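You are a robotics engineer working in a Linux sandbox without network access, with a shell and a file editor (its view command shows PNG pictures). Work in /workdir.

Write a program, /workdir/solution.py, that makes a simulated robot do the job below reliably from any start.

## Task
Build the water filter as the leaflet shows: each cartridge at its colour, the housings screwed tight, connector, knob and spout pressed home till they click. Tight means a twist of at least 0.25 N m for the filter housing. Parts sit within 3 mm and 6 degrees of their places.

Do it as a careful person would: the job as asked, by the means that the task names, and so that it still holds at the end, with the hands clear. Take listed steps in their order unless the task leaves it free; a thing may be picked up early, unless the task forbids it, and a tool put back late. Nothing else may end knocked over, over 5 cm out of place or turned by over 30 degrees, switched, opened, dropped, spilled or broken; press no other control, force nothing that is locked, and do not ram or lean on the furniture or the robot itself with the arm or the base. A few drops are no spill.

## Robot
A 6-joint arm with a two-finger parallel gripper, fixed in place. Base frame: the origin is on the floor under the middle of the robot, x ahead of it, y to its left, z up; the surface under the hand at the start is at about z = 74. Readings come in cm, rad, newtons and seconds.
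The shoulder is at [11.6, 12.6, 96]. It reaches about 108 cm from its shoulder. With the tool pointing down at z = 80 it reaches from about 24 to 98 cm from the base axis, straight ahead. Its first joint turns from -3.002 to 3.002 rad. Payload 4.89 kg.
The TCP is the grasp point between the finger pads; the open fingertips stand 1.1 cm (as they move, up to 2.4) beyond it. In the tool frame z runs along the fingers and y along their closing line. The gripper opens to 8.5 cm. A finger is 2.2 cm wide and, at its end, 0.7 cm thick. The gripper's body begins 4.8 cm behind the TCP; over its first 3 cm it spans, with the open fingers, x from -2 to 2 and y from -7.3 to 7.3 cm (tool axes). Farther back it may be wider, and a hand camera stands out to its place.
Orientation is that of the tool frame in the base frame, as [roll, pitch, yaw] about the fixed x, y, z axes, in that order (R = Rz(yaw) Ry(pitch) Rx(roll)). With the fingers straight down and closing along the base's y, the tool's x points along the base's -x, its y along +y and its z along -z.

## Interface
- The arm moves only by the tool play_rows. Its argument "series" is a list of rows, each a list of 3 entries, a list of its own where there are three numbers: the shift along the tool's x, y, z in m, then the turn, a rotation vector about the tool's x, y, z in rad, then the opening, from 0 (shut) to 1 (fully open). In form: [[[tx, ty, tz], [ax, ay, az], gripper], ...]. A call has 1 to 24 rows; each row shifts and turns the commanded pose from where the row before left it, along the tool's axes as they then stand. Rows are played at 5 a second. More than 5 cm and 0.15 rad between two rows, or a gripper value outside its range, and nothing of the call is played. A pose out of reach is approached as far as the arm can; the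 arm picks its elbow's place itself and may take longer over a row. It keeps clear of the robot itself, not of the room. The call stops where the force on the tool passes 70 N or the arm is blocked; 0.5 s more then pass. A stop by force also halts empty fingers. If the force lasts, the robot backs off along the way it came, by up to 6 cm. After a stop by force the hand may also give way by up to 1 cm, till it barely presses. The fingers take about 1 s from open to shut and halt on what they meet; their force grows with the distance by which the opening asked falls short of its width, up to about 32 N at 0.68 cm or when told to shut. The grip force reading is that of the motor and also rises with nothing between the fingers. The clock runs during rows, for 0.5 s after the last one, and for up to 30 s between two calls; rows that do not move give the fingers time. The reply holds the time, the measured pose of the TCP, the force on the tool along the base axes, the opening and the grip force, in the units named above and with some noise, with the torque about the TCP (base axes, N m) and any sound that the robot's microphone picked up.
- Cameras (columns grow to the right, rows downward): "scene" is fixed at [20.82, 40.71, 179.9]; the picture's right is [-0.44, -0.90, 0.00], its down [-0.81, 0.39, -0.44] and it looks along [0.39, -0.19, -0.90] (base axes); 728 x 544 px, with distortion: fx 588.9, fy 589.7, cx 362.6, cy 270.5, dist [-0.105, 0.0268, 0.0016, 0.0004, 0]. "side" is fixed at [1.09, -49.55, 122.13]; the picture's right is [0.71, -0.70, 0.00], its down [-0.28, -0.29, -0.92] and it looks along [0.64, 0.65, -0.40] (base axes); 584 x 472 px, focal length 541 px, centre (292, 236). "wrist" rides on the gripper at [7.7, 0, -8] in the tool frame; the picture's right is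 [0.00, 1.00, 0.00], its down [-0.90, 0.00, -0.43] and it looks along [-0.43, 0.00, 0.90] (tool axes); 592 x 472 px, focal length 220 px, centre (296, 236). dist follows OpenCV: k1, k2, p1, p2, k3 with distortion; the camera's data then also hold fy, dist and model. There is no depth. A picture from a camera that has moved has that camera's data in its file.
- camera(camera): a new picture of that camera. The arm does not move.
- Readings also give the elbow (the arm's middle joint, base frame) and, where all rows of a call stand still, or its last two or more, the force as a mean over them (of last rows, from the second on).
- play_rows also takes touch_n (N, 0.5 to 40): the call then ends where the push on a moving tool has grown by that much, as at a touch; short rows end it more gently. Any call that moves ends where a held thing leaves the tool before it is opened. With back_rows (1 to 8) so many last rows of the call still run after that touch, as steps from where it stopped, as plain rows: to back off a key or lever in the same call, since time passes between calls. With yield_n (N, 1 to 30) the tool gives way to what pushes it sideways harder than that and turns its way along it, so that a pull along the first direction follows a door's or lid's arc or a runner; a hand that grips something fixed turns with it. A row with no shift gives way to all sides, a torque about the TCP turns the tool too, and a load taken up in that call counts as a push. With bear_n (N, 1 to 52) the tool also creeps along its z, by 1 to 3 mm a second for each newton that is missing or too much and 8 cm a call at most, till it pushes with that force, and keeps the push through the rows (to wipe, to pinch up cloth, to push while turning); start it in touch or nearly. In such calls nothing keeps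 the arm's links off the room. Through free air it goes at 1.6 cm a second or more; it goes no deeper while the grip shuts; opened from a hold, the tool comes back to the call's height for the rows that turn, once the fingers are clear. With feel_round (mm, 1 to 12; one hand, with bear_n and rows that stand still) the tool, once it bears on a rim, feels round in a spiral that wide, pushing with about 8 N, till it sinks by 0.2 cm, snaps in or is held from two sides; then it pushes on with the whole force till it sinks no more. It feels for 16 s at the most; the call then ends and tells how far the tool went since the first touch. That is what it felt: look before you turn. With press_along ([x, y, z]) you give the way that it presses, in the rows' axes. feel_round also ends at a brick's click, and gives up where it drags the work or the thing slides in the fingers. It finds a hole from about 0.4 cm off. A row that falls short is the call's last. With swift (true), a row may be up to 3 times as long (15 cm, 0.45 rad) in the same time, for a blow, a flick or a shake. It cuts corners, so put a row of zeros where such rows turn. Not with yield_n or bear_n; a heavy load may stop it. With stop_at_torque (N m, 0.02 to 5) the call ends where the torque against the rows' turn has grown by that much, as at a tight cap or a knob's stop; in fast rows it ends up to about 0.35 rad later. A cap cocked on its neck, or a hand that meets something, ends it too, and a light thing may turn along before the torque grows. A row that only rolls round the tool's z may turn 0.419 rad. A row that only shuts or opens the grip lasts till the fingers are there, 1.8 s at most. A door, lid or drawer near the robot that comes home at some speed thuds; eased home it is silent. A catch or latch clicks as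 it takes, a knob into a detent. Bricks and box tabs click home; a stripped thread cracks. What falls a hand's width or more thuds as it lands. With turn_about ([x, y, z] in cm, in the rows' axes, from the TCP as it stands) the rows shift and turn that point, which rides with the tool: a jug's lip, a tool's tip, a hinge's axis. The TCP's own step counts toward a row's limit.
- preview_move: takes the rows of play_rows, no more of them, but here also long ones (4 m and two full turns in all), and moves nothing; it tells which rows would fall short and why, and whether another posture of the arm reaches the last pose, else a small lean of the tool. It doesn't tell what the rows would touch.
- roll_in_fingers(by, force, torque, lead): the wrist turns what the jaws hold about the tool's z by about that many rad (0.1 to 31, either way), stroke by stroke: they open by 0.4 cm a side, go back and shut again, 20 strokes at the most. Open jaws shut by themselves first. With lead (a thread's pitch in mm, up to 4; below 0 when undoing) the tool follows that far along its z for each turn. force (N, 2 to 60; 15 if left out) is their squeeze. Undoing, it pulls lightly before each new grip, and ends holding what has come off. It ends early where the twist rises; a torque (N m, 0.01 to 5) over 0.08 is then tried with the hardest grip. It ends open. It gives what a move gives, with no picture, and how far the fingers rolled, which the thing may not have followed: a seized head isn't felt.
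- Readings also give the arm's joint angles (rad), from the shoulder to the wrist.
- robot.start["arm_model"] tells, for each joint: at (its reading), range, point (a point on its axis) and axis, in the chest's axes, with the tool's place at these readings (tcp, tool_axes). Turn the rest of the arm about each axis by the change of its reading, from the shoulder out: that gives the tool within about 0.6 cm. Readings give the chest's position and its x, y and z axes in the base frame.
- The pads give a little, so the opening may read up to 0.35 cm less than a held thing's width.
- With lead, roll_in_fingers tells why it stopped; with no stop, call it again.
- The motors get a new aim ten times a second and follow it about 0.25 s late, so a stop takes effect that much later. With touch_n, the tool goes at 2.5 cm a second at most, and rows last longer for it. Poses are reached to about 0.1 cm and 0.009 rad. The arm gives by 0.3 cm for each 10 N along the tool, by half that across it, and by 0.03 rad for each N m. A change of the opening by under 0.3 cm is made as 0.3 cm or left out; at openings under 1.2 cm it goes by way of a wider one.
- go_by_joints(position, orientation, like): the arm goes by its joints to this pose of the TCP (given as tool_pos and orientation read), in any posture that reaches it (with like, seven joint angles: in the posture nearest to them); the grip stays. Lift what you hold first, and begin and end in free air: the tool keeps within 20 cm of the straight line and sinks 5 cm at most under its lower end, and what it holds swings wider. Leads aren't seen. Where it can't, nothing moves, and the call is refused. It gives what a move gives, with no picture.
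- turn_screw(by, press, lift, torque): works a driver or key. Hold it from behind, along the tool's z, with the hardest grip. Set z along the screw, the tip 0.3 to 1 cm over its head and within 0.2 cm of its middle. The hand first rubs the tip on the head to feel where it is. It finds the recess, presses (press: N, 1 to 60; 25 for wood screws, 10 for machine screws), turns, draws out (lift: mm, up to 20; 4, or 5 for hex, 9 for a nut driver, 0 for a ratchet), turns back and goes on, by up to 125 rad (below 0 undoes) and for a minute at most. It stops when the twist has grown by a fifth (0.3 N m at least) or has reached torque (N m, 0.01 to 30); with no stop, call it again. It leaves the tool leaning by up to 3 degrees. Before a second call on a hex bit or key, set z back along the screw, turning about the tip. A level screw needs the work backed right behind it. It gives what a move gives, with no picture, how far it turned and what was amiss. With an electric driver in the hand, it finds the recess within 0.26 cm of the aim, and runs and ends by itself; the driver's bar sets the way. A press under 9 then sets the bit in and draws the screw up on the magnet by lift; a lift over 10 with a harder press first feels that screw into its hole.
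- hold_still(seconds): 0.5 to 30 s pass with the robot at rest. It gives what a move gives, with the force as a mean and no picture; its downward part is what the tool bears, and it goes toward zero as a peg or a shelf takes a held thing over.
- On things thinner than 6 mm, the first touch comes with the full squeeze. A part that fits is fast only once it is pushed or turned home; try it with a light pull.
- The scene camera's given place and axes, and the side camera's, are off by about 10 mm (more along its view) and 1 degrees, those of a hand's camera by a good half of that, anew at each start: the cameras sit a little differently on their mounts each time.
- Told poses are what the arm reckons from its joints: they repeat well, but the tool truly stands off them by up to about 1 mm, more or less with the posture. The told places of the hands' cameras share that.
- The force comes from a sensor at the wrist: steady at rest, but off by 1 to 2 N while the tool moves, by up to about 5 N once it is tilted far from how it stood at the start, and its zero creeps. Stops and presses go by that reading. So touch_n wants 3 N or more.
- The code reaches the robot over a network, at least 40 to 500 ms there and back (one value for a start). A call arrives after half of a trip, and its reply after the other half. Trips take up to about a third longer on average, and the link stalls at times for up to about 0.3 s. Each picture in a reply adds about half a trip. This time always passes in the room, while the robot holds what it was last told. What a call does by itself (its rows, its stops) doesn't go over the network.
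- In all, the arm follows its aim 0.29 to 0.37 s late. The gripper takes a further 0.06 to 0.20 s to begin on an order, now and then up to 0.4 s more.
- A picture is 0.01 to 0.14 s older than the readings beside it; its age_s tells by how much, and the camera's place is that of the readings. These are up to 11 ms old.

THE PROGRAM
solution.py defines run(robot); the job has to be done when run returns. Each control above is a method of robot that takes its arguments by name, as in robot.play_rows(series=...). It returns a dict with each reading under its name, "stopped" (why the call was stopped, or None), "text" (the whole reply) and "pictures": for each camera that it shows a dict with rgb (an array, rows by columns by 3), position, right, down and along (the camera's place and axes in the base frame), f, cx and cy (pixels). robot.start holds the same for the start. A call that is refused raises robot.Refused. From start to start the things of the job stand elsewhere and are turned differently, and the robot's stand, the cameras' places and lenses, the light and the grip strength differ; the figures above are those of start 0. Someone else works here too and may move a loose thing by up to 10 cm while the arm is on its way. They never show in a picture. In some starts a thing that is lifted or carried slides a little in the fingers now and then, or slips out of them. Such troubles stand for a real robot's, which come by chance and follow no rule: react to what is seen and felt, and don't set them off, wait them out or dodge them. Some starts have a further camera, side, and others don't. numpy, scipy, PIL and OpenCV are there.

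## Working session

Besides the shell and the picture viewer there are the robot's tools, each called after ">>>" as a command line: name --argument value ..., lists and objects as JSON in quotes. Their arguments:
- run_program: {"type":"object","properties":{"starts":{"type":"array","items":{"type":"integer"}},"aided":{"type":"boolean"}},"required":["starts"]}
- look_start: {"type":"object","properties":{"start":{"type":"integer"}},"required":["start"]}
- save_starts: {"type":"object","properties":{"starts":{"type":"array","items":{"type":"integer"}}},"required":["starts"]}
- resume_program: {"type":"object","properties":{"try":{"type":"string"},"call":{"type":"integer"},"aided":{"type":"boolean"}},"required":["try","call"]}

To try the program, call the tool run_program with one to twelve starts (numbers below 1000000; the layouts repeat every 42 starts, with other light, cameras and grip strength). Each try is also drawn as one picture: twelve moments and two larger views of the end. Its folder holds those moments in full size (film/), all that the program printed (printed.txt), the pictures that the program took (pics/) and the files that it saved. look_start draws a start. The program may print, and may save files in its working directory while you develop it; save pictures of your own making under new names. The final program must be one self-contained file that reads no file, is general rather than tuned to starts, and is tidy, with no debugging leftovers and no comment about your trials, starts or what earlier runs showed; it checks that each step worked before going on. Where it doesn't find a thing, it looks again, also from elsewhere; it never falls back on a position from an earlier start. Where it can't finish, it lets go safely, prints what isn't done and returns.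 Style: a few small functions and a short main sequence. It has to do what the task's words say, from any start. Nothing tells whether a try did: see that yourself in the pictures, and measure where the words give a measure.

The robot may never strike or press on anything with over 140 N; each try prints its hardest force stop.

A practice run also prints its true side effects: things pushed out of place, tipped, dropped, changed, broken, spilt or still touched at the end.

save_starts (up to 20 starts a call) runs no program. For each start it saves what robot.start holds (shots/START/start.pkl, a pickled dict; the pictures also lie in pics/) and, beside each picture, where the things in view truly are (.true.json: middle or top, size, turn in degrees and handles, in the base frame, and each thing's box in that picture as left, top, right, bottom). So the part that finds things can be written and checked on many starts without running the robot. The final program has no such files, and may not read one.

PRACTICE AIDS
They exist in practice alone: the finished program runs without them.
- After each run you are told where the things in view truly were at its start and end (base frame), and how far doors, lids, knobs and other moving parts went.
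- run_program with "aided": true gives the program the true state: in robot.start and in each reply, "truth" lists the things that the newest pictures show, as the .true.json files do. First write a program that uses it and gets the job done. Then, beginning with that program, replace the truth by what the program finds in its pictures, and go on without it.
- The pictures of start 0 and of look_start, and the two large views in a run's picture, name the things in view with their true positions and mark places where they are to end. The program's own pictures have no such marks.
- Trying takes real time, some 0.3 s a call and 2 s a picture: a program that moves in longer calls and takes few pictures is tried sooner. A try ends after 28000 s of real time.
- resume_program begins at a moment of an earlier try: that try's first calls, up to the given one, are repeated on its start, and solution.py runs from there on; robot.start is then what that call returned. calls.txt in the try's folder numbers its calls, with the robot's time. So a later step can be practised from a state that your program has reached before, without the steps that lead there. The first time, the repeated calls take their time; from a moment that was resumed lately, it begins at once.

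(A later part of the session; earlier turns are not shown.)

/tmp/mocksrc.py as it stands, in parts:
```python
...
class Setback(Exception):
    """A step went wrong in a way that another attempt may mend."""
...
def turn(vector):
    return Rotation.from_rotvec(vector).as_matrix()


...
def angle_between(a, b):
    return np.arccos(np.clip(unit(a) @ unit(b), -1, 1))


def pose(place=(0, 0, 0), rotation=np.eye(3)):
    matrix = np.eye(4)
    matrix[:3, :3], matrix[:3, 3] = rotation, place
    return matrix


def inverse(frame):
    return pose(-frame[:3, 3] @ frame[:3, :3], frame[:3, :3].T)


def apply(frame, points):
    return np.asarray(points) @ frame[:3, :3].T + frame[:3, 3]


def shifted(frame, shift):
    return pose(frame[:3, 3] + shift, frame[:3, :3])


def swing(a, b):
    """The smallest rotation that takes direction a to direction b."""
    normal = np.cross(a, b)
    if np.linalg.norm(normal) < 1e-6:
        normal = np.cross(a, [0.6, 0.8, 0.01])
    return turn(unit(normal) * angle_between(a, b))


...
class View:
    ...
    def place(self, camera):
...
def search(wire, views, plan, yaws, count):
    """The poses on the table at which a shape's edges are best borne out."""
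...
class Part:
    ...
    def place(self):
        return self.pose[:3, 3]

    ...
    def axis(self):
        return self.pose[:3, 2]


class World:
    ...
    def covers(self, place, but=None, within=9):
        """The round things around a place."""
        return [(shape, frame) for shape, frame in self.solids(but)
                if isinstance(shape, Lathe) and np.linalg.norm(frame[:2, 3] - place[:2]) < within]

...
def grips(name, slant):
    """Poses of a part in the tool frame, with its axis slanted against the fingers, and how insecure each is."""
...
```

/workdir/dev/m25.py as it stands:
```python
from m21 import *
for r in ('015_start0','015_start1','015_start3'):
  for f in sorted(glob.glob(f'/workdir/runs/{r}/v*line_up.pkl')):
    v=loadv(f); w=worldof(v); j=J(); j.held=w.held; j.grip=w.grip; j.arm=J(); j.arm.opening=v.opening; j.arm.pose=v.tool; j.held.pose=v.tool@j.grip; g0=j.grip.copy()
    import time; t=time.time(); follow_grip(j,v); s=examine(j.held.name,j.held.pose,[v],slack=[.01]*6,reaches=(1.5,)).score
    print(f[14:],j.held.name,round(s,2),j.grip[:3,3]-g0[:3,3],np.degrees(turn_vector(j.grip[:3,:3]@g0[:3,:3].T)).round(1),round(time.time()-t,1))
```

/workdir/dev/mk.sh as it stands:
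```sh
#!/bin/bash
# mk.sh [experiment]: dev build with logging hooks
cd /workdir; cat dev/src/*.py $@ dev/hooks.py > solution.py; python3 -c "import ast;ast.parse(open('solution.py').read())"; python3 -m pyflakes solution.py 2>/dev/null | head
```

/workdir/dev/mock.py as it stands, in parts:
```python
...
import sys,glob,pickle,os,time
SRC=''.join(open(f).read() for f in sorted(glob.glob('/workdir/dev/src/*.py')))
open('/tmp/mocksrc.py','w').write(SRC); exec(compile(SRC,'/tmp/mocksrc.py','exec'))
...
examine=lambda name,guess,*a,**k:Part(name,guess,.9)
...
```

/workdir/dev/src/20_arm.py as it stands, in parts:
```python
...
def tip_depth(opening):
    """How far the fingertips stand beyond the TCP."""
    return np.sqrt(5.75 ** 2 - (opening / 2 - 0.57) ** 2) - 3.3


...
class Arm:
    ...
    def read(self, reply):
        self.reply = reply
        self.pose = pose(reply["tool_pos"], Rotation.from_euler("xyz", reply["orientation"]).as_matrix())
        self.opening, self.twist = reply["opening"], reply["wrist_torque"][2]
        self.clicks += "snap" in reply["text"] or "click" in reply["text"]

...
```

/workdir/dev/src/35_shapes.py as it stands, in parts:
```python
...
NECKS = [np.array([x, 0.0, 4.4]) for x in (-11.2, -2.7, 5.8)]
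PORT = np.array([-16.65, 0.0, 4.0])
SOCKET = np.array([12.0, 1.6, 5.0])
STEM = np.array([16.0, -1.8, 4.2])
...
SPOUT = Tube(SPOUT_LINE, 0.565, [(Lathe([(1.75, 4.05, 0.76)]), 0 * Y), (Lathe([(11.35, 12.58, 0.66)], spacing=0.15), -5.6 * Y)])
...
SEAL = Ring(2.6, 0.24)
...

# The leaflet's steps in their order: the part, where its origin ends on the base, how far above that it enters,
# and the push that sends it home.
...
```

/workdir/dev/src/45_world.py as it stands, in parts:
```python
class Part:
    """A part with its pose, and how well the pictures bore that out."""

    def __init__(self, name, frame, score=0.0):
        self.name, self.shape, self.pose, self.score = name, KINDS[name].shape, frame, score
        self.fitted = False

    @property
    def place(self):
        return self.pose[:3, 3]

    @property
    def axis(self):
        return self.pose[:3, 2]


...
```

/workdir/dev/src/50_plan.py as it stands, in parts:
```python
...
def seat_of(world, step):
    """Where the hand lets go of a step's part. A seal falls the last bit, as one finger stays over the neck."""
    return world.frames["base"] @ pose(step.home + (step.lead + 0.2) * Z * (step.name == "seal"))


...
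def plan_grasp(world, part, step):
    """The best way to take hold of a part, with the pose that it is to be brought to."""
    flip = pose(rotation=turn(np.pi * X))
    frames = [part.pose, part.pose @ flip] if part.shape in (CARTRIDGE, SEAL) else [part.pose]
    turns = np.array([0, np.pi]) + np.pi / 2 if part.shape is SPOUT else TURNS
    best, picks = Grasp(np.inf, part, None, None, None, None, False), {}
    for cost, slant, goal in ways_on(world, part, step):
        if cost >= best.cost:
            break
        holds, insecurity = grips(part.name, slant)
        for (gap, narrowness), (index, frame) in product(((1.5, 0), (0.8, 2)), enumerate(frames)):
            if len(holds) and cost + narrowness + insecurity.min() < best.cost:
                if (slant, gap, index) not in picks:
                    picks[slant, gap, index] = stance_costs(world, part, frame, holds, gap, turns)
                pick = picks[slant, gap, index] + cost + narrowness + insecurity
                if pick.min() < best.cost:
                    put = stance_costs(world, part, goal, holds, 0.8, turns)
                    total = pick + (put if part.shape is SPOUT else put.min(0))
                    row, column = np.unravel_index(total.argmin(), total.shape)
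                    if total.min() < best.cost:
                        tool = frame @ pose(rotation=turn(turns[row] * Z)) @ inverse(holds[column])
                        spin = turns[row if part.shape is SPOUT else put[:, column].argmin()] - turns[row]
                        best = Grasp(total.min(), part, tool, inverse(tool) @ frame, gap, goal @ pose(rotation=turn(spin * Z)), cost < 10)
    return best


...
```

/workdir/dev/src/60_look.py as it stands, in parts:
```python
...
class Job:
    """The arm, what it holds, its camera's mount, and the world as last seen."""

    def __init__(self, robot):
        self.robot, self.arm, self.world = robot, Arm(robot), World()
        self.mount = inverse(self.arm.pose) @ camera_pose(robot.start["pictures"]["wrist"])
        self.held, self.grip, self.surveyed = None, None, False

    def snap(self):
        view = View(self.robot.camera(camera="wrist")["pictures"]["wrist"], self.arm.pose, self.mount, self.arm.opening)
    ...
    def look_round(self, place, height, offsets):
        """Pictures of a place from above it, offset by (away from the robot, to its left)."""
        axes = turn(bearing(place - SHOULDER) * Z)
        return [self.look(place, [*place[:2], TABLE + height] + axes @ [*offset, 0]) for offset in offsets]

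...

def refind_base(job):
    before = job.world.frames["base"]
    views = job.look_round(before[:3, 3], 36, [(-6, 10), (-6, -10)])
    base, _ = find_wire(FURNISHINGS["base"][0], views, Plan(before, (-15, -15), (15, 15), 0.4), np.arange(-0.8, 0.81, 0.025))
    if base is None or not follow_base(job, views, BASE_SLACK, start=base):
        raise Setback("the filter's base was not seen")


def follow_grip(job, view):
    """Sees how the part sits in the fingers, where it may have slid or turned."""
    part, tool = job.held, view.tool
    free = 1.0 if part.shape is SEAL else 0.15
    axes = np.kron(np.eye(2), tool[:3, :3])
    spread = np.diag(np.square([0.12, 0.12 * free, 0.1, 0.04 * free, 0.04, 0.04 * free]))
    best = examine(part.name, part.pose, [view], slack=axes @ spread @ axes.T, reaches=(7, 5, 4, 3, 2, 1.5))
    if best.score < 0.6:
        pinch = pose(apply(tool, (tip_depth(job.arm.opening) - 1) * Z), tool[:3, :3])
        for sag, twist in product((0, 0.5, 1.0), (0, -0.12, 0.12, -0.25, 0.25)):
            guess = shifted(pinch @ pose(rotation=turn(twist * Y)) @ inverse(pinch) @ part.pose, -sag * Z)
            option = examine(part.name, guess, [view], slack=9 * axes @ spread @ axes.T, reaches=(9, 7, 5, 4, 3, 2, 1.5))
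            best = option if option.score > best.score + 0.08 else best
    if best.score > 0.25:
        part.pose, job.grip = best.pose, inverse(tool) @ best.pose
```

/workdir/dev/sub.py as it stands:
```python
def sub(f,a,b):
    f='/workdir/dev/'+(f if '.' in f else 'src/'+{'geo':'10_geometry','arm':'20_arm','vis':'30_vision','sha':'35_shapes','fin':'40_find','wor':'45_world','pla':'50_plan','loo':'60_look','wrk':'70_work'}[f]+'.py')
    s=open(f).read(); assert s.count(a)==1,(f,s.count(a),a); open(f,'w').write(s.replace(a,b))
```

```bash
cd /workdir/dev; python3 - <<'E'
from sub import sub
import glob,re
for f in sorted(glob.glob('src/*.py')):
    s=open(f).read().strip('\n')+'\n'
    open(f,'w').write(s if '10_' in f else '\n\n'+s)
s=open('src/35_shapes.py').read(); a=s.index("# The leaflet's steps")
s=s[:a]+'''# The leaflet's steps in their order: the part, where its origin ends on the base, how far above that the hand brings
# it, how far before that it enters, and the push that sends it home.
Step = namedtuple("Step", "name home early lead push")
STEPS = ([Step("seal", neck - 1.4 * Z, 1.8, 0.3, 0) for neck in NECKS]
         + [Step(f"{filling} cartridge", neck + 2.65 * Z, 0, 2.4, 0) for filling, neck in zip(("sediment", "carbon", "mineral"), NECKS)]
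         + [Step("cap", neck + 6.6 * Z, 0, 0.9, 0) for neck in NECKS]
         + [Step("housing", neck + 3.7 * Z, 0.9, 7.5, 0) for neck in NECKS]
         + [Step("knob", STEM - 0.3 * Z, 0, 1.2, 25), Step("connector", PORT + 0.83 * Z, 0, 1.2, 25),
            Step("collar", SOCKET - 1.6 * Z, 0, 2.2, 0), Step("spout", SOCKET - 2.25 * Z, 0, 2.25, 22)])
THREAD_PITCH = 0.3
THREAD_TURN = 6 * np.pi
TIGHT = 0.45
'''
open('src/35_shapes.py','w').write(s)
sub('pla','''    """Where the hand lets go of a step's part. A seal falls the last bit, as one finger stays over the neck."""
    return world.frames["base"] @ pose(step.home + (step.lead + 0.2) * Z * (step.name == "seal"))''','''    """Where the hand lets go of a step's part. A seal falls the last bit, and a housing is screwed down from there."""
    return world.frames["base"] @ pose(step.home + step.early * Z)''')
sub('pla','''                    total = pick + (put if part.shape is SPOUT else put.min(0))''','''                    total = pick + (put + [[0], [2]] if part.shape is SPOUT else put.min(0))''')
sub('wor','''        self.fitted = False
''','''        self.fitted = None
''')
sub('wor','"""A part with its pose, and how well the pictures bore that out."""','"""A part with its pose, how well the pictures bore that out, and the step in which it was fitted."""')
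s=open('src/60_look.py').read(); a=s.index("def follow_grip")
s=s[:a]+'''def grip_slack(job, scale):
    """How far the held part may have moved in the fingers, as a covariance. The pads leave it mainly their own plane."""
    tool, free = job.arm.pose, 1.0 if job.held.shape is SEAL else 0.15
    pinch = apply(tool, (tip_depth(job.arm.opening) - 1) * Z)
    axes = np.kron(np.eye(2), tool[:3, :3])
    axes[:3, 3:] = np.cross(tool[:3, :3].T, job.held.place - pinch).T
    return axes @ np.diag(np.square([0.12 * scale, 0.12 * free, 0.1 * scale, 0.04 * free, 0.04, 0.04 * free])) @ axes.T


def follow_grip(job, view):
    """Sees how the part sits in the fingers, where it may have slid or turned."""
    part, tool = job.held, view.tool
    best = kept = examine(part.name, part.pose, [view], slack=grip_slack(job, 1), reaches=(7, 5, 4, 3, 2, 1.5))
    for across, sag in product((0, -0.5, 0.5), np.arange(-0.4, 2.5, 0.4)):
        guess = shifted(part.pose, tool[:3, :3] @ [across, 0, sag])
        option = examine(part.name, guess, [view], slack=grip_slack(job, 3), reaches=(7, 5, 3, 2, 1.5))
        option.score -= 0.5 * angle_between(option.axis, part.axis)
        best = option if option.score > max(best.score, kept.score + 0.08) else best
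    if best.score > 0.25:
        part.pose, job.grip = best.pose, inverse(tool) @ best.pose


def sits_right(job, step, part, views):
    """Whether the pictures show a part at the place where a step leaves it."""
    upright = swing(part.axis * np.sign(part.axis[2]), Z) @ part.pose[:3, :3]
    home = pose(apply(job.world.frames["base"], step.home), upright)
    seen = examine(part.name, home, views, job.world.covers(home[:3, 3], part), (0.15, 0.15, 0.3, 0.06, 0.06, 0.06))
    right = seen.score > 0.3 and np.linalg.norm(seen.place - home[:3, 3]) < 0.3 and abs(seen.axis[2]) > np.cos(0.09)
    part.pose = home if right or seen.score < 0.3 else seen.pose
    return right


def confirm(job, step, part, views):
    """Checks that a part sits right, with a closer look in doubt."""
    if sits_right(job, step, part, views):
        return True
    return sits_right(job, step, part, job.look_round(part.place, 20 + step.home[2], [(-7, 8), (-7, -8)]))


def audit(job):
    """Checks that the topmost part on each neck still sits right, unless it is a housing. If not, its step is open again."""
    views = refind_base(job)
    for neck in NECKS:
        stack = [part for part in job.world.parts if part.fitted and part.fitted.home[0] == neck[0]]
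        for part in sorted(stack, key=lambda part: -part.place[2] - part.shape.top):
            if part.name == "housing" or confirm(job, part.fitted, part, views):
                break
            part.fitted = None
'''
open('src/60_look.py','w').write(s)
sub('loo','''        raise Setback("the filter's base was not seen")
''','''        raise Setback("the filter's base was not seen")
    return views
''')
sub('loo','''def refind_base(job):
''','''def refind_base(job):
    """Looks for the base around where it was. Returns the pictures."""
''')
sub('loo','''self.held, self.grip, self.surveyed = None, None, False''','''self.held, self.grip, self.seat, self.surveyed = None, None, None, False''')
sub('loo','''"""The arm, what it holds, its camera's mount, and the world as last seen."""''','''"""The arm, its camera's mount, the world as last seen, and what is held: how, and for which pose on the base."""''')
E
(timeout 250 python3 mock.py 1 2 & timeout 250 python3 mock.py 3 5; wait); timeout 200 python3 m25.py; python3 -c "
from off import *
import pickle
for t in (np.pi/2,3*np.pi/2):
    g=grips('spout',0)[0][0]; tool=pose(rotation=turn(t*Z))@inverse(g); print(t,tool[:3,0])
"
```

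```text
   plan cap 6 s 2.8610015564482967
   plan cap 11 s 2.8763129435080583
   plan cap 9 s 2.893493400746395
   plan cap 11 s 2.874298713020593
   plan cap 10 s 2.8975450378590835
   plan collar 8 s 4.669162986778146
The filter is built.
3 sim 769 calls 327 pics 102 cpu 55 mine:up c16 b-50 l41 | conn:seat c14 b-50 l42n | coll:seat c5 b-10 l18
   plan cap 8 s 2.9095079372588453
   plan collar 14 s 4.703960488250284
The filter is built.
1 sim 902 calls 388 pics 122 cpu 72 carb:lie c20 b-90 l26 | carb:up c16 b-57 l33 | mine:up c11 b-20 l20 | hous:up c15 b-42 l50 | hous:up c16 b57 l34 | conn:lie c18 b-90 l19 | conn:seat c8 b-35 l55 | coll:seat c5 b-10 l22
   plan cap 8 s 2.8777705512260536
   plan cap 10 s 2.881102308141871
   plan cap 10 s 2.8611189799635355
The filter is built.
5 sim 800 calls 348 pics 110 cpu 51 mine:up c11 b-20 l20 | hous:up c15 b50 l41 | conn:lie c20 b110 l22 | conn:seat c8 b-42 l48
   plan collar 8 s 4.63712796940702
The filter is built.
2 sim 826 calls 351 pics 110 cpu 53 carb:up c19 b-50 l40n | hous:up c16 b-57 l36 | conn:lie c18 b90 l3 | conn:seat c8 b-35 l55 | coll:seat c5 b-10 l18
015_start0/v018_line_up.pkl knob 0.7 [ 0.027 -0.002  0.022] [ 0.  -1.2 -0. ] 0.2
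015_start0/v019_line_up.pkl knob 0.85 [-0.001 -0.005  0.019] [-0.  -0.2 -0. ] 0.2
015_start0/v028_line_up.pkl connector 0.58 [-0.261 -0.005  0.239] [ 0.  -0.3  0. ] 0.2
015_start0/v029_line_up.pkl connector 0.56 [-0.039 -0.001 -0.043] [ 0.  0. -0.] 0.2
015_start0/v034_line_up.pkl collar 0.56 [ 0.04  -0.006 -0.024] [-0.  -0.3  0. ] 0.2
015_start0/v035_line_up.pkl collar 0.66 [ 0.03  -0.009 -0.   ] [0.  0.9 0. ] 0.2
015_start0/v040_line_up.pkl spout 0.76 [0.318 0.005 1.745] [-0.1 -1.4 -0.5] 0.6
015_start0/v041_line_up.pkl spout 0.75 [ 0.725 -0.005  0.058] [ 0.   2.3 -0.1] 0.8
015_start1/v018_line_up.pkl seal 0.76 [ 0.036 -0.099 -0.035] [-0.6 -0.7 -0.4] 0.1
015_start1/v019_line_up.pkl seal 0.81 [-0.052 -0.012  0.03 ] [1.  0.8 0.6] 0.2
015_start1/v024_line_up.pkl seal 0.72 [-0.065  0.171 -0.027] [ 0.5 -0.3 -0.6] 0.2
015_start1/v025_line_up.pkl seal 0.72 [-0.049  0.023  0.012] [-0.3  0.7 -0.5] 0.2
015_start1/v030_line_up.pkl seal 0.78 [0.071 0.179 0.05 ] [-0.4 -0.1  0.6] 0.2
015_start1/v031_line_up.pkl seal 0.7 [-0.037  0.043  0.012] [-0.4  0.6 -0.4] 0.2
015_start1/v036_line_up.pkl sediment cartridge 0.73 [ 0.059  0.001 -0.05 ] [ 0.   0.2 -0. ] 0.2
015_start1/v037_line_up.pkl sediment cartridge 0.75 [ 0.024  0.005 -0.029] [-0.1 -0.   0. ] 0.2
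015_start1/v050_line_up.pkl carbon cartridge 0.77 [ 0.007  0.002 -0.015] [ 0.1  0.2 -0. ] 0.2
015_start1/v051_line_up.pkl carbon cartridge 0.76 [-0.     0.001 -0.   ] [ 0.  0. -0.] 0.2
015_start3/v018_line_up.pkl seal 0.73 [0.001 0.17  0.06 ] [-0.7  0.1 -0. ] 0.1
015_start3/v019_line_up.pkl seal 0.81 [-0.032  0.038  0.01 ] [-0.5  0.6 -0.4] 0.2
015_start3/v024_line_up.pkl sediment cartridge 0.67 [ 0.025  0.004 -0.041] [-0.1  0.2  0. ] 0.2
015_start3/v025_line_up.pkl sediment cartridge 0.73 [ 0.037  0.007 -0.031] [-0.1 -0.3  0. ] 0.2
015_start3/v030_line_up.pkl cap 0.88 [0.001 0.004 0.017] [-0.   3.5  0. ] 0.2
015_start3/v031_line_up.pkl cap 0.82 [ 0.002 -0.    -0.003] [ 0.   0.4 -0. ] 0.2
015_start3/v036_line_up.pkl housing 0.68 [ 0.014  0.012 -0.091] [-0.1 -0.4 -0. ] 0.2
015_start3/v037_line_up.pkl housing 0.62 [ 0.007  0.015 -0.031] [-0.2 -0.2 -0. ] 0.2
1.5707963267948966 [-0. -1.  0.]
4.71238898038469 [0. 1. 0.]
```

```bash
cd /workdir/dev; python3 -c "
from sub import sub
sub('pla','put + [[0], [2]] if','put + [[3], [0]] if')"; ./mk.sh
```

```text
(no output)
```

>>> run_program --starts '[0,1,2,3,4,5,6,7,8,9,10,11]' --aided true

```text
start 0: the program ran to its end; ended at 2433 s after 1069 calls; force stops 0; side effects: none; picture: runs/016_start0/film.png
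truly, at the start (base frame, cm): filter base middle [57.0, 20.4, 76.6], turned -83.0 degrees; housing seal middle [53.0, 58.5, 75.9], turned -90.0 degrees; sediment cartridge middle [75.7, 47.6, 78.2], turned -158.0 degrees; end cap middle [70.2, 55.4, 75.6], turned 102.0 degrees; housing seal middle [53.0, 51.5, 75.9], turned -90.0 degrees; carbon cartridge middle [68.2, 34.1, 75.8], turned 93.0 degrees; end cap middle [61.0, 51.5, 75.6], turned -90.0 degrees; housing seal middle [53.0, 44.5, 75.9], turned -90.0 degrees; mineral cartridge middle [62.1, 67.3, 75.9], turned -176.0 degrees; end cap middle [61.0, 44.5, 75.6], turned -90.0 degrees; spout collar middle [46.9, -13.1, 74.6], turned 42.0 degrees; filter housing middle [69.0, -6.7, 79.9], turned -90.0 degrees; filter housing middle [69.0, -14.5, 79.9], turned -90.0 degrees; filter housing middle [69.0, -22.3, 79.9], turned -90.0 degrees; hose connector middle [44.9, -4.1, 74.9], turned -83.0 degrees; filter spout middle [56.3, -22.5, 82.9], turned -90.0 degrees
truly, at the end (base frame, cm): filter base middle [57.0, 20.4, 76.6], turned -83.0 degrees; housing seal middle [57.7, 14.6, 77.9], turned -145.0 degrees; sediment cartridge middle [75.7, 47.6, 78.2], turned -158.0 degrees; end cap middle [70.2, 55.4, 75.6], turned 102.0 degrees; housing seal middle [56.6, 23.0, 77.0], turned -113.0 degrees; carbon cartridge middle [68.2, 34.1, 75.8], turned 93.0 degrees; end cap middle [61.0, 51.5, 75.6], turned -90.0 degrees; housing seal middle [55.7, 31.5, 77.0], turned -94.0 degrees; mineral cartridge middle [62.1, 67.3, 75.9], turned -176.0 degrees; end cap middle [61.0, 44.5, 75.6], turned -90.0 degrees; spout collar middle [46.9, -13.1, 74.6], turned 42.0 degrees; filter housing middle [69.0, -6.7, 79.9],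 turned -90.0 degrees; filter housing middle [69.0, -14.5, 79.9], turned -90.0 degrees; filter housing middle [69.0, -22.3, 79.9], turned -90.0 degrees; hose connector middle [44.9, -4.1, 74.9], turned -83.0 degrees; filter spout middle [56.3, -22.5, 82.9], turned -90.0 degrees
198 the seal does not sit right
535 the seal was not found
896 the seal was not found
1270 the seal was not found
1640 the seal was not found
2022 the seal was not found
2413 the seal was not found
Stopped because the seal was not found.
Not done: seal, sediment cartridge, carbon cartridge, mineral cartridge, cap, cap, cap, housing, housing, housing, knob, connector, collar, spout.
end 2432 cpu 897

start 1: the program ran to its end; ended at 1170 s after 569 calls; force stops 0; side effects: none; picture: runs/016_start1/film.png
truly, at the start (base frame, cm): filter base middle [63.9, 25.3, 76.6], turned -89.0 degrees; housing seal middle [58.2, 64.6, 75.9], turned -90.0 degrees; sediment cartridge middle [74.2, 57.6, 79.2], turned -90.0 degrees; end cap middle [40.5, 36.7, 74.6], turned -66.0 degrees; housing seal middle [58.2, 57.6, 75.9], turned -90.0 degrees; carbon cartridge middle [70.7, 40.4, 75.8], turned -6.0 degrees; end cap middle [66.2, 57.6, 75.6], turned -90.0 degrees; housing seal middle [58.2, 50.6, 75.9], turned -90.0 degrees; mineral cartridge middle [77.0, 63.6, 79.2], turned -54.0 degrees; end cap middle [51.6, 24.5, 74.6], turned -113.0 degrees; spout collar middle [61.5, 2.5, 75.4], turned 100.0 degrees; filter housing middle [74.0, -1.7, 79.9], turned -90.0 degrees; filter housing middle [74.2, -12.0, 77.7], turned 89.0 degrees; filter housing middle [86.0, -19.7, 76.7], turned 72.0 degrees; hose connector middle [52.6, -5.0, 74.9], turned 171.0 degrees; filter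 spout middle [61.3, -17.5, 82.9], turned -90.0 degrees
truly, at the end (base frame, cm): filter base middle [63.8, 25.3, 76.6], turned -89.0 degrees; housing seal middle [63.9, 19.6, 77.0], turned -134.0 degrees; sediment cartridge middle [63.7, 36.5, 81.0], turned -104.0 degrees; end cap middle [63.7, 36.5, 85.0], turned -80.0 degrees; housing seal middle [63.8, 28.1, 77.0], turned -119.0 degrees; carbon cartridge middle [63.8, 28.1, 81.0], turned -158.0 degrees; end cap middle [63.9, 19.5, 85.0], turned -119.0 degrees; housing seal middle [63.7, 36.6, 77.0], turned -119.0 degrees; mineral cartridge middle [63.9, 19.5, 81.0], turned -146.0 degrees; end cap middle [63.7, 28.0, 85.0], turned -112.0 degrees; spout collar middle [65.6, 13.3, 77.4], turned 78.0 degrees; filter housing middle [63.7, 36.5, 82.1], turned -65.0 degrees; filter housing middle [63.8, 28.0, 82.1], turned 136.0 degrees; filter housing middle [63.9, 19.5, 82.1], turned -28.0 degrees; hose connector middle [63.6, 41.9, 78.8], turned 134.0 degrees; filter spout middle [62.8, 13.2, 84.8], turned -88.0 degrees
The filter is built.
end 1170 cpu 103

start 2: the program ran to its end; ended at 1236 s after 666 calls; force stops 0; side effects: none; picture: runs/016_start2/film.png
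truly, at the start (base frame, cm): filter base middle [59.6, 13.3, 76.6], turned -91.0 degrees; housing seal middle [53.0, 53.5, 75.9], turned -90.0 degrees; sediment cartridge middle [77.1, 42.7, 78.2], turned -161.0 degrees; end cap middle [65.9, 65.3, 74.6], turned 77.0 degrees; housing seal middle [53.0, 46.5, 75.9], turned -90.0 degrees; carbon cartridge middle [68.9, 29.9, 75.9], turned 179.0 degrees; end cap middle [61.0, 46.5, 75.6], turned -90.0 degrees; housing seal middle [53.0, 39.5, 75.9], turned -90.0 degrees; mineral cartridge middle [66.7, 45.8, 79.2], turned -89.0 degrees; end cap middle [34.2, 36.1, 74.6], turned 138.0 degrees; spout collar middle [48.0, -13.8, 75.2], turned -14.0 degrees; filter housing middle [67.1, -10.8, 77.7], turned -13.0 degrees; filter housing middle [69.0, -19.5, 79.9], turned -90.0 degrees; filter housing middle [69.0, -27.3, 79.9], turned -90.0 degrees; hose connector middle [43.1, -6.8, 74.9], turned 178.0 degrees; filter spout middle [56.3, -27.5, 82.9], turned -90.0 degrees
truly, at the end (base frame, cm): filter base middle [59.4, 13.4, 76.6], turned -91.0 degrees; housing seal middle [59.3, 7.7, 77.0], turned -134.0 degrees; sediment cartridge middle [59.7, 24.6, 81.0], turned -162.0 degrees; end cap middle [59.3, 7.6, 85.0], turned 16.0 degrees; housing seal middle [59.5, 16.0, 77.0], turned -117.0 degrees; carbon cartridge middle [59.6, 16.1, 81.0], turned -72.0 degrees; end cap middle [59.5, 16.1, 85.0], turned -121.0 degrees; housing seal middle [59.7, 24.5, 77.0], turned -106.0 degrees; mineral cartridge middle [59.3, 7.6, 81.0], turned -121.0 degrees; end cap middle [59.7, 24.6, 85.0], turned 92.0 degrees; spout collar middle [58.3, -6.4, 75.7], turned 30.0 degrees; filter housing middle [59.3, 7.6, 82.1], turned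 111.0 degrees; filter housing middle [59.7, 24.6, 82.1], turned -59.0 degrees; filter housing middle [59.5, 16.1, 82.1], turned -54.0 degrees; hose connector middle [59.9, 30.0, 78.8], turned 155.0 degrees; filter spout middle [56.3, -27.5, 82.9], turned -90.0 degrees
269 a move was cut short (stopped in row 6: the held thing left the tool; 
406 the cap is no longer there
1042 a move was cut short (stopped in row 13: the held thing left the tool;
1103 the collar lies where it can't be gripped
1114 the collar lies where it can't be gripped
1174 the collar lies where it can't be gripped
1185 the collar lies where it can't be gripped
1221 the fingers did not get the collar
1231 the collar lies where it can't be gripped
Stopped because the collar lies where it can't be gripped.
Not done: collar, spout.
end 1236 cpu 136

start 3: the program ran to its end; ended at 1008 s after 501 calls; force stops 0; side effects: none; picture: runs/016_start3/film.png
truly, at the start (base frame, cm): filter base middle [57.3, 19.5, 76.6], turned -81.0 degrees; housing seal middle [53.7, 60.0, 75.9], turned -91.0 degrees; sediment cartridge middle [68.8, 54.8, 79.2], turned 82.0 degrees; end cap middle [61.5, 46.6, 75.6], turned 24.0 degrees; housing seal middle [53.6, 53.0, 75.9], turned -91.0 degrees; carbon cartridge middle [69.4, 45.7, 79.2], turned -91.0 degrees; end cap middle [61.6, 52.9, 75.6], turned -91.0 degrees; housing seal middle [53.4, 46.0, 75.9], turned -91.0 degrees; mineral cartridge middle [71.8, 70.7, 75.8], turned 180.0 degrees; end cap middle [39.6, 51.5, 74.6], turned 157.0 degrees; spout collar middle [48.3, -17.6, 75.3], turned 159.0 degrees; filter housing middle [69.0, -6.7, 79.9], turned -90.0 degrees; filter housing middle [69.0, -14.5, 79.9], turned -90.0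 degrees; filter housing middle [69.0, -22.3, 79.9], turned -90.0 degrees; hose connector middle [46.6, -11.3, 74.9], turned -79.0 degrees; filter spout middle [56.3, -22.5, 82.9], turned -90.0 degrees
truly, at the end (base frame, cm): filter base middle [57.2, 19.6, 76.6], turned -81.0 degrees; housing seal middle [58.1, 13.9, 77.0], turned -142.0 degrees; sediment cartridge middle [55.4, 30.6, 81.0], turned 76.0 degrees; end cap middle [58.1, 13.9, 85.0], turned -8.0 degrees; housing seal middle [56.7, 22.3, 77.0], turned -127.0 degrees; carbon cartridge middle [56.7, 22.2, 81.0], turned -111.0 degrees; end cap middle [56.7, 22.3, 85.0], turned -111.0 degrees; housing seal middle [55.4, 30.7, 77.0], turned -127.0 degrees; mineral cartridge middle [58.1, 13.9, 81.0], turned -124.0 degrees; end cap middle [55.5, 30.6, 85.0], turned 116.0 degrees; spout collar middle [60.7, 8.0, 77.4], turned 53.0 degrees; filter housing middle [55.4, 30.6, 82.1], turned -72.0 degrees; filter housing middle [56.8, 22.2, 82.1], turned -57.0 degrees; filter housing middle [58.1, 13.8, 82.1], turned -57.0 degrees; hose connector middle [54.6, 36.0, 78.8], turned 165.0 degrees; filter spout middle [57.9, 7.5, 84.8], turned -80.0 degrees
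391 the fingers did not get the cap
The filter is built.
end 1007 cpu 105

start 4: the program ran to its end; ended at 1412 s after 710 calls; force stops 0; side effects: none; picture: runs/016_start4/film.png
truly, at the start (base frame, cm): filter base middle [61.6, 29.7, 76.6], turned -101.0 degrees; housing seal middle [53.0, 68.5, 75.9], turned -90.0 degrees; sediment cartridge middle [79.7, 62.5, 75.9], turned -93.0 degrees; end cap middle [67.5, 70.1, 75.6], turned 37.0 degrees; housing seal middle [53.0, 61.5, 75.9], turned -90.0 degrees; carbon cartridge middle [67.2, 60.6, 79.2], turned 98.0 degrees; end cap middle [61.0, 61.5, 75.6], turned -90.0 degrees; housing seal middle [53.0, 54.5, 75.9], turned -90.0 degrees; mineral cartridge middle [64.5, 77.3, 78.2], turned 114.0 degrees; end cap middle [44.0, 73.6, 74.6], turned -161.0 degrees; spout collar middle [38.2, -10.8, 74.6], turned 76.0 degrees; filter housing middle [69.0, 3.3, 79.9], turned -90.0 degrees; filter housing middle [69.0, -4.5, 79.9], turned -90.0 degrees; filter housing middle [69.0, -12.3, 79.9], turned -90.0 degrees; hose connector middle [47.5, 2.1, 74.9], turned -170.0 degrees; filter spout middle [56.3, -12.5, 82.9], turned -90.0 degrees
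truly, at the end (base frame, cm): filter base middle [61.5, 29.8, 76.6], turned -101.0 degrees; housing seal middle [60.4, 24.1, 77.0], turned -130.0 degrees; sediment cartridge middle [63.7, 40.8, 81.0], turned -159.0 degrees; end cap middle [60.4, 24.1, 85.0], turned -4.0 degrees; housing seal middle [62.0, 32.5, 77.0], turned -117.0 degrees; carbon cartridge middle [62.0, 32.4, 81.0], turned 87.0 degrees; end cap middle [63.7, 40.8, 85.0], turned -116.0 degrees; housing seal middle [63.7, 40.6, 77.0], turned -102.0 degrees; mineral cartridge middle [60.4, 24.1, 81.0], turned 72.0 degrees; end cap middle [62.0, 32.5, 85.0], turned 158.0 degrees; spout collar middle [60.8, 17.7, 77.4], turned -7.0 degrees; filter housing middle [63.7, 40.7, 82.1], turned -77.0 degrees; filter housing middle [62.1, 32.4, 82.1], turned -48.0 degrees; filter housing middle [60.4, 24.1, 82.1], turned -48.0 degrees; hose connector middle [64.7, 46.0, 78.8], turned -154.0 degrees; filter spout middle [58.1, 18.2, 84.8], turned -100.0 degrees
850 the connector lies where it can't be gripped
861 the connector lies where it can't be gripped
965 a move was cut short (stopped in row 14: the held thing left the tool;
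1112 the connector did not go home
1268 the collar did not go home
1292 the collar is no longer there
The filter is built.
end 1412 cpu 113

start 5: the program ran to its end; ended at 931 s after 444 calls; force stops 0; side effects: none; picture: runs/016_start5/film.png
truly, at the start (base frame, cm): filter base middle [59.3, 25.6, 76.6], turned -94.0 degrees; housing seal middle [53.0, 63.5, 75.9], turned -90.0 degrees; sediment cartridge middle [72.2, 56.0, 79.2], turned -90.0 degrees; end cap middle [42.4, 48.8, 74.6], turned -147.0 degrees; housing seal middle [53.0, 56.5, 75.9], turned -90.0 degrees; carbon cartridge middle [66.0, 50.0, 79.2], turned 149.0 degrees; end cap middle [61.0, 56.5, 75.6], turned -90.0 degrees; housing seal middle [53.0, 49.5, 75.9], turned -90.0 degrees; mineral cartridge middle [71.1, 69.6, 78.2], turned -164.0 degrees; end cap middle [48.5, 23.8, 74.6], turned 132.0 degrees; spout collar middle [80.9, -7.1, 74.6], turned 77.0 degrees; filter housing middle [69.0, -1.7, 79.9], turned -90.0 degrees; filter housing middle [68.0, -8.4, 77.7], turned 150.0 degrees; filter housing middle [69.0, -17.3, 79.9], turned -90.0 degrees; hose connector middle [47.1, -3.7, 74.9], turned 136.0 degrees; filter spout middle [56.3, -17.5, 82.9], turned -90.0 degrees
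truly, at the end (base frame, cm): filter base middle [59.1, 25.6, 76.6], turned -93.0 degrees; housing seal middle [58.8, 19.7, 77.0], turned -138.0 degrees; sediment cartridge middle [59.6, 36.8, 81.0], turned -93.0 degrees; end cap middle [59.1, 28.3, 85.0], turned -180.0 degrees; housing seal middle [59.3, 28.2, 77.0], turned -123.0 degrees; carbon cartridge middle [59.2, 28.3, 81.0], turned 132.0 degrees; end cap middle [58.8, 19.8, 85.0], turned -105.0 degrees; housing seal middle [59.7, 36.7, 77.0], turned -94.0 degrees; mineral cartridge middle [58.8, 19.8, 81.0], turned 163.0 degrees; end cap middle [59.6, 36.8, 85.0], turned 99.0 degrees; spout collar middle [80.9, -7.1, 74.6], turned 77.0 degrees; filter housing middle [59.7, 36.8, 82.1], turned -56.0 degrees; filter housing middle [38.2, 30.6, 78.9], turned 60.0 degrees; filter housing middle [59.2, 28.3, 83.0], turned -39.0 degrees; hose connector middle [47.1, -3.7, 74.9], turned 136.0 degrees; filter spout middle [56.3, -17.5, 82.9], turned -90.0 degrees
663 the housing is stuck
827 a move was cut short (the arm fell short)
830 a move was cut short (the arm fell short)
869 a move was cut short (the arm fell short)
872 a move was cut short (the arm fell short)
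913 a move was cut short (the arm fell short)
916 a move was cut short (the arm fell short)
Stopped because a move was cut short (the arm fell short).
Not done: housing, housing, knob, connector, collar, spout.
end 931 cpu 81

start 6: the program ran to its end; ended at 1347 s after 601 calls; force stops 0; side effects: none; picture: runs/016_start6/film.png
truly, at the start (base frame, cm): filter base middle [56.8, 10.2, 76.6], turned -96.0 degrees; housing seal middle [52.7, 49.5, 75.9], turned -90.0 degrees; sediment cartridge middle [74.8, 46.3, 78.2], turned 79.0 degrees; end cap middle [57.6, 61.8, 74.6], turned 58.0 degrees; housing seal middle [52.8, 42.5, 75.9], turned -90.0 degrees; carbon cartridge middle [66.3, 35.8, 79.2], turned 37.0 degrees; end cap middle [60.8, 42.6, 75.6], turned -90.0 degrees; housing seal middle [52.8, 35.5, 75.9], turned -90.0 degrees; mineral cartridge middle [62.6, 50.8, 79.2], turned 162.0 degrees; end cap middle [76.0, 36.4, 74.6], turned 91.0 degrees; spout collar middle [48.2, -31.5, 75.3], turned 9.0 degrees; filter housing middle [67.0, -15.4, 77.7], turned 90.0 degrees; filter housing middle [68.7, -28.8, 77.7], turned 65.0 degrees; filter housing middle [78.7, -31.9, 76.7], turned -107.0 degrees; hose connector middle [44.1, -24.2, 74.9], turned 37.0 degrees; filter spout middle [56.3, -32.5, 82.9], turned -90.0 degrees
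truly, at the end (base frame, cm): filter base middle [56.8, 10.3, 76.6], turned -96.0 degrees; housing seal middle [56.3, 4.5, 77.0], turned -125.0 degrees; sediment cartridge middle [57.9, 21.4, 81.0], turned 57.0 degrees; end cap middle [56.3, 4.5, 85.0], turned -17.0 degrees; housing seal middle [57.0, 12.9, 77.0], turned -125.0 degrees; carbon cartridge middle [57.0, 13.0, 81.0], turned 16.0 degrees; end cap middle [57.8, 21.4, 85.0], turned -102.0 degrees; housing seal middle [57.9, 21.4, 77.0], turned -95.0 degrees; mineral cartridge middle [56.3, 4.5, 81.0], turned 127.0 degrees; end cap middle [57.0, 13.0, 85.0], turned 50.0 degrees; spout collar middle [57.2, -1.8, 77.4], turned -156.0 degrees; filter housing middle [57.9, 21.4, 82.1], turned 121.0 degrees; filter housing middle [57.1, 13.0, 82.1], turned 145.0 degrees; filter housing middle [56.2, 4.5, 82.1], turned 118.0 degrees; hose connector middle [58.4, 26.8, 78.8], turned 123.0 degrees; filter spout middle [54.5, -1.7, 84.8], turned -92.0 degrees
The filter is built.
end 1346 cpu 110

start 7: the program ran to its end; ended at 1139 s after 573 calls; force stops 0; side effects: none; picture: runs/016_start7/film.png
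truly, at the start (base frame, cm): filter base middle [59.3, 20.3, 76.6], turned -95.0 degrees; housing seal middle [53.0, 58.5, 75.9], turned -90.0 degrees; sediment cartridge middle [71.5, 51.6, 79.2], turned 156.0 degrees; end cap middle [62.4, 62.7, 75.4], turned -134.0 degrees; housing seal middle [53.0, 51.5, 75.9], turned -90.0 degrees; carbon cartridge middle [71.8, 45.2, 79.2], turned -59.0 degrees; end cap middle [61.0, 51.5, 75.6], turned -90.0 degrees; housing seal middle [53.0, 44.5, 75.9], turned -90.0 degrees; mineral cartridge middle [75.8, 64.7, 78.2], turned -141.0 degrees; end cap middle [46.8, 29.6, 74.6], turned -17.0 degrees; spout collar middle [49.4, -17.6, 75.6], turned -25.0 degrees; filter housing middle [69.0, -6.7, 79.9], turned -90.0 degrees; filter housing middle [69.0, -14.5, 79.9], turned -90.0 degrees; filter housing middle [77.2, -17.1, 76.7], turned 81.0 degrees; hose connector middle [50.8, -4.4, 75.9], turned -179.0 degrees; filter spout middle [56.3, -22.5, 82.9], turned -90.0 degrees
truly, at the end (base frame, cm): filter base middle [59.2, 20.3, 76.6], turned -95.0 degrees; housing seal middle [58.6, 14.6, 77.0], turned -140.0 degrees; sediment cartridge middle [60.2, 31.5, 81.0], turned 136.0 degrees; end cap middle [58.6, 14.6, 85.0], turned 163.0 degrees; housing seal middle [59.4, 23.0, 77.0], turned -125.0 degrees; carbon cartridge middle [59.4, 23.0, 81.0], turned -79.0 degrees; end cap middle [59.4, 23.0, 85.0], turned -110.0 degrees; housing seal middle [60.3, 31.4, 77.0], turned -109.0 degrees; mineral cartridge middle [58.7, 14.5, 81.0], turned 109.0 degrees; end cap middle [60.2, 31.5, 85.0], turned -7.0 degrees; spout collar middle [59.7, 8.2, 77.4], turned -29.0 degrees; filter housing middle [60.2, 31.5, 82.1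], turned -41.0 degrees; filter housing middle [59.5, 23.0, 82.1], turned -57.0 degrees; filter housing middle [58.7, 14.5, 82.1], turned 113.0 degrees; hose connector middle [60.7, 36.8, 78.8], turned -166.0 degrees; filter spout middle [56.9, 8.5, 84.8], turned -95.0 degrees
849 the knob is no longer there
The filter is built.
end 1138 cpu 102

start 8: the program ran to its end; ended at 1864 s after 894 calls; force stops 0; side effects: none; picture: runs/016_start8/film.png
truly, at the start (base frame, cm): filter base middle [64.8, 20.4, 76.6], turned -93.0 degrees; housing seal middle [58.0, 58.5, 75.9], turned -90.0 degrees; sediment cartridge middle [73.3, 52.1, 79.2], turned 77.0 degrees; end cap middle [74.5, 58.4, 75.6], turned -173.0 degrees; housing seal middle [58.0, 51.5, 75.9], turned -90.0 degrees; carbon cartridge middle [77.2, 45.7, 79.2], turned -78.0 degrees; end cap middle [66.0, 51.5, 75.6], turned -90.0 degrees; housing seal middle [58.0, 44.5, 75.9], turned -90.0 degrees; mineral cartridge middle [65.1, 65.3, 78.2], turned 47.0 degrees; end cap middle [66.9, 72.6, 74.6], turned 51.0 degrees; spout collar middle [47.8, 11.3, 74.6], turned -46.0 degrees; filter housing middle [74.0, -6.7, 79.9], turned -90.0 degrees; filter housing middle [74.0, -14.5, 79.9], turned -90.0 degrees; filter housing middle [82.6, -17.7, 76.7], turned 68.0 degrees; hose connector middle [49.6, -11.6, 74.9], turned -78.0 degrees; filter spout middle [61.3, -22.5, 82.9], turned -90.0 degrees
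truly, at the end (base frame, cm): filter base middle [64.7, 20.3, 76.6], turned -93.0 degrees; housing seal middle [64.4, 14.5, 77.0], turned -123.0 degrees; sediment cartridge middle [65.3, 31.5, 81.0], turned 66.0 degrees; end cap middle [64.7, 23.0, 85.0], turned -116.0 degrees; housing seal middle [64.9, 23.0, 77.0], turned -110.0 degrees; carbon cartridge middle [64.8, 23.0, 81.0], turned -96.0 degrees; end cap middle [65.3, 31.5, 85.0], turned -111.0 degrees; housing seal middle [65.4, 31.5, 77.0], turned -110.0 degrees; mineral cartridge middle [64.3, 14.5, 81.0], turned -2.0 degrees; end cap middle [64.3, 14.5, 85.0], turned -22.0 degrees; spout collar middle [65.6, 8.2, 77.4], turned 15.0 degrees; filter housing middle [65.3, 31.5, 82.1], turned -55.0 degrees; filter housing middle [64.8, 23.0, 82.1], turned -54.0 degrees; filter housing middle [64.4, 14.5, 82.1], turned -138.0 degrees; hose connector middle [65.6, 36.9, 78.8], turned -27.0 degrees; filter spout middle [62.8, 8.4, 84.8], turned -93.0 degrees
309 the sediment cartridge was not found
544 a move was cut short (stopped in row 4: the held thing left the tool; 
1286 the connector did not go home
1592 the spout did not go home
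1691 the spout did not go home
1774 the spout did not go home
The filter is built.
end 1864 cpu 141

start 9: the program ran to its end; ended at 2033 s after 828 calls; force stops 0; side effects: none; picture: runs/016_start9/film.png
truly, at the start (base frame, cm): filter base middle [66.7, 20.3, 76.6], turned -97.0 degrees; housing seal middle [61.1, 61.1, 75.9], turned -94.0 degrees; sediment cartridge middle [79.6, 58.4, 79.2], turned 170.0 degrees; end cap middle [40.2, 40.5, 74.6], turned 137.0 degrees; housing seal middle [60.7, 54.1, 75.9], turned -94.0 degrees; carbon cartridge middle [83.2, 49.3, 78.2], turned -137.0 degrees; end cap middle [68.7, 53.6, 75.6], turned -94.0 degrees; housing seal middle [60.2, 47.1, 75.9], turned -94.0 degrees; mineral cartridge middle [67.8, 68.4, 78.2], turned 173.0 degrees; end cap middle [51.7, 21.6, 74.6], turned -175.0 degrees; spout collar middle [44.7, -22.4, 74.6], turned -39.0 degrees; filter housing middle [80.5, -7.0, 77.3], turned 0.0 degrees; filter housing middle [74.0, -14.5, 79.9], turned -90.0 degrees; filter housing middle [82.5, -22.1, 77.2], turned -14.0 degrees; hose connector middle [59.8, -1.2, 74.9], turned 102.0 degrees; filter spout middle [61.3, -22.5, 82.9], turned -90.0 degrees
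truly, at the end (base frame, cm): filter base middle [66.6, 20.2, 76.6], turned -97.0 degrees; housing seal middle [65.9, 14.4, 77.0], turned -132.0 degrees; sediment cartridge middle [67.9, 31.3, 81.0], turned 125.0 degrees; end cap middle [66.8, 22.9, 85.0], turned 118.0 degrees; housing seal middle [66.9, 22.8, 77.0], turned -118.0 degrees; carbon cartridge middle [66.9, 22.9, 81.0], turned -159.0 degrees; end cap middle [65.8, 14.5, 85.0], turned -116.0 degrees; housing seal middle [68.0, 31.3, 77.0], turned -118.0 degrees; mineral cartridge middle [65.9, 14.5, 81.0], turned 135.0 degrees; end cap middle [67.9, 31.3, 85.0], turned -167.0 degrees; spout collar middle [66.8, 8.2, 77.4], turned 89.0 degrees; filter housing middle [66.9, 22.9, 82.1], turned -3.0 degrees; filter housing middle [68.0, 31.4, 82.1], turned -44.0 degrees; filter housing middle [65.9, 14.5, 82.1], turned 114.0 degrees; hose connector middle [68.6, 36.7, 78.8], turned 4.0 degrees; filter spout middle [65.6, -27.0, 77.9], turned -85.0 degrees
989 a move was cut short (stopped in row 16: the held thing left the tool;
1118 the connector did not go home
1227 the collar slipped out of the fingers
1418 the spout did not go home
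1515 the spout did not go home
1623 the spout did not go home
1719 the spout did not go home
1814 the spout did not go home
1909 the spout did not go home
2017 the spout did not go home
Stopped because the spout did not go home.
Not done: spout.
end 2033 cpu 126

start 10: the program ran to its end; ended at 1510 s after 631 calls; force stops 0; side effects: none; picture: runs/016_start10/film.png
truly, at the start (base frame, cm): filter base middle [59.0, 24.0, 76.6], turned -90.0 degrees; housing seal middle [53.0, 63.5, 75.9], turned -90.0 degrees; sediment cartridge middle [70.1, 59.7, 79.2], turned 18.0 degrees; end cap middle [69.6, 37.4, 74.6], turned -12.0 degrees; housing seal middle [53.0, 56.5, 75.9], turned -90.0 degrees; carbon cartridge middle [68.4, 47.9, 79.2], turned 29.0 degrees; end cap middle [61.0, 56.5, 75.6], turned -90.0 degrees; housing seal middle [53.0, 49.5, 75.9], turned -90.0 degrees; mineral cartridge middle [65.0, 69.1, 78.2], turned 104.0 degrees; end cap middle [82.9, 66.6, 74.6], turned -40.0 degrees; spout collar middle [48.6, -8.6, 75.4], turned -144.0 degrees; filter housing middle [67.2, -0.2, 77.7], turned -7.0 degrees; filter housing middle [72.3, -8.8, 77.7], turned 0.0 degrees; filter housing middle [69.0, -17.3, 79.9], turned -90.0 degrees; hose connector middle [46.9, -0.5, 74.9], turned -81.0 degrees; filter spout middle [56.3, -17.5, 82.9], turned -90.0 degrees
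truly, at the end (base frame, cm): filter base middle [58.9, 24.1, 76.6], turned -90.0 degrees; housing seal middle [58.9, 18.3, 77.0], turned -135.0 degrees; sediment cartridge middle [58.9, 35.3, 81.0], turned 2.0 degrees; end cap middle [58.9, 35.3, 85.0], turned -57.0 degrees; housing seal middle [58.9, 26.9, 77.0], turned -120.0 degrees; carbon cartridge middle [58.9, 26.8, 81.0], turned 14.0 degrees; end cap middle [58.9, 26.8, 85.0], turned -105.0 degrees; housing seal middle [59.0, 35.4, 77.0], turned -121.0 degrees; mineral cartridge middle [59.0, 18.3, 81.0], turned 59.0 degrees; end cap middle [59.0, 18.3, 85.0], turned 80.0 degrees; spout collar middle [60.6, 12.1, 77.4], turned 171.0 degrees; filter housing middle [59.0, 26.8, 82.1], turned 172.0 degrees; filter housing middle [58.9, 18.3, 82.1], turned 113.0 degrees; filter housing middle [59.0, 35.3, 82.1], turned -36.0 degrees; hose connector middle [59.0, 40.7, 78.8], turned 154.0 degrees; filter spout middle [73.8, 1.3, 74.7], turned 96.0 degrees
1308 the spout did not go home
1381 the spout did not go home
1489 the spout is stuck
iews, plan, names), []
                      ~~~~~~~~~~~~~~~^^^^^^^^^^^^^^^^^^^^^^^^^^^
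  File "solution.py", line 757, in colour_evidence
    total[:, seen] += [weight * likeness(name, tint) for name in names]
ValueError: operands could not be broadcast together with shapes (0,8770) (0,) (0,8770)

start 11: the program ran to its end; ended at 909 s after 494 calls; force stops 0; side effects: none; picture: runs/016_start11/film.png
truly, at the start (base frame, cm): filter base middle [66.0, 13.0, 76.6], turned -84.0 degrees; housing seal middle [58.0, 53.5, 75.9], turned -90.0 degrees; sediment cartridge middle [74.0, 46.5, 79.2], turned -90.0 degrees; end cap middle [79.1, 55.6, 75.2], turned 76.0 degrees; housing seal middle [58.0, 46.5, 75.9], turned -90.0 degrees; carbon cartridge middle [72.8, 37.3, 79.2], turned 114.0 degrees; end cap middle [66.0, 46.5, 75.6], turned -90.0 degrees; housing seal middle [58.0, 39.5, 75.9], turned -90.0 degrees; mineral cartridge middle [63.7, 60.2, 78.2], turned -42.0 degrees; end cap middle [84.4, 46.7, 74.6], turned 74.0 degrees; spout collar middle [53.1, 0.0, 74.6], turned -25.0 degrees; filter housing middle [73.1, -12.4, 77.7], turned 178.0 degrees; filter housing middle [74.0, -19.5, 79.9], turned -90.0 degrees; filter housing middle [79.4, -27.4, 77.5], turned 0.0 degrees; hose connector middle [50.6, -16.0, 74.9], turned 102.0 degrees; filter spout middle [61.3, -27.5, 82.9], turned -90.0 degrees
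truly, at the end (base frame, cm): filter base middle [65.9, 13.1, 76.6], turned -85.0 degrees; housing seal middle [66.4, 7.2, 77.0], turned -130.0 degrees; sediment cartridge middle [64.8, 24.2, 81.0], turned -115.0 degrees; end cap middle [66.5, 7.4, 85.0], turned 45.0 degrees; housing seal middle [65.6, 15.8, 77.0], turned -115.0 degrees; carbon cartridge middle [65.7, 15.8, 81.0], turned 104.0 degrees; end cap middle [64.8, 24.2, 85.0], turned -115.0 degrees; housing seal middle [64.9, 24.2, 77.0], turned -111.0 degrees; mineral cartridge middle [66.5, 7.3, 81.0], turned -81.0 degrees; end cap middle [65.7, 15.8, 85.0], turned 64.0 degrees; spout collar middle [68.6, 1.3, 77.4], turned 71.0 degrees; filter housing middle [65.7, 15.8, 82.1], turned 4.0 degrees; filter housing middle [64.9, 24.2, 82.1], turned -77.0 degrees; filter housing middle [66.5, 7.3, 82.1], turned 92.0 degrees; hose connector middle [64.3, 29.6, 78.8], turned 178.0 degrees; filter spout middle [65.9, 1.0, 84.8], turned -84.0 degrees
The filter is built.
end 909 cpu 93
```

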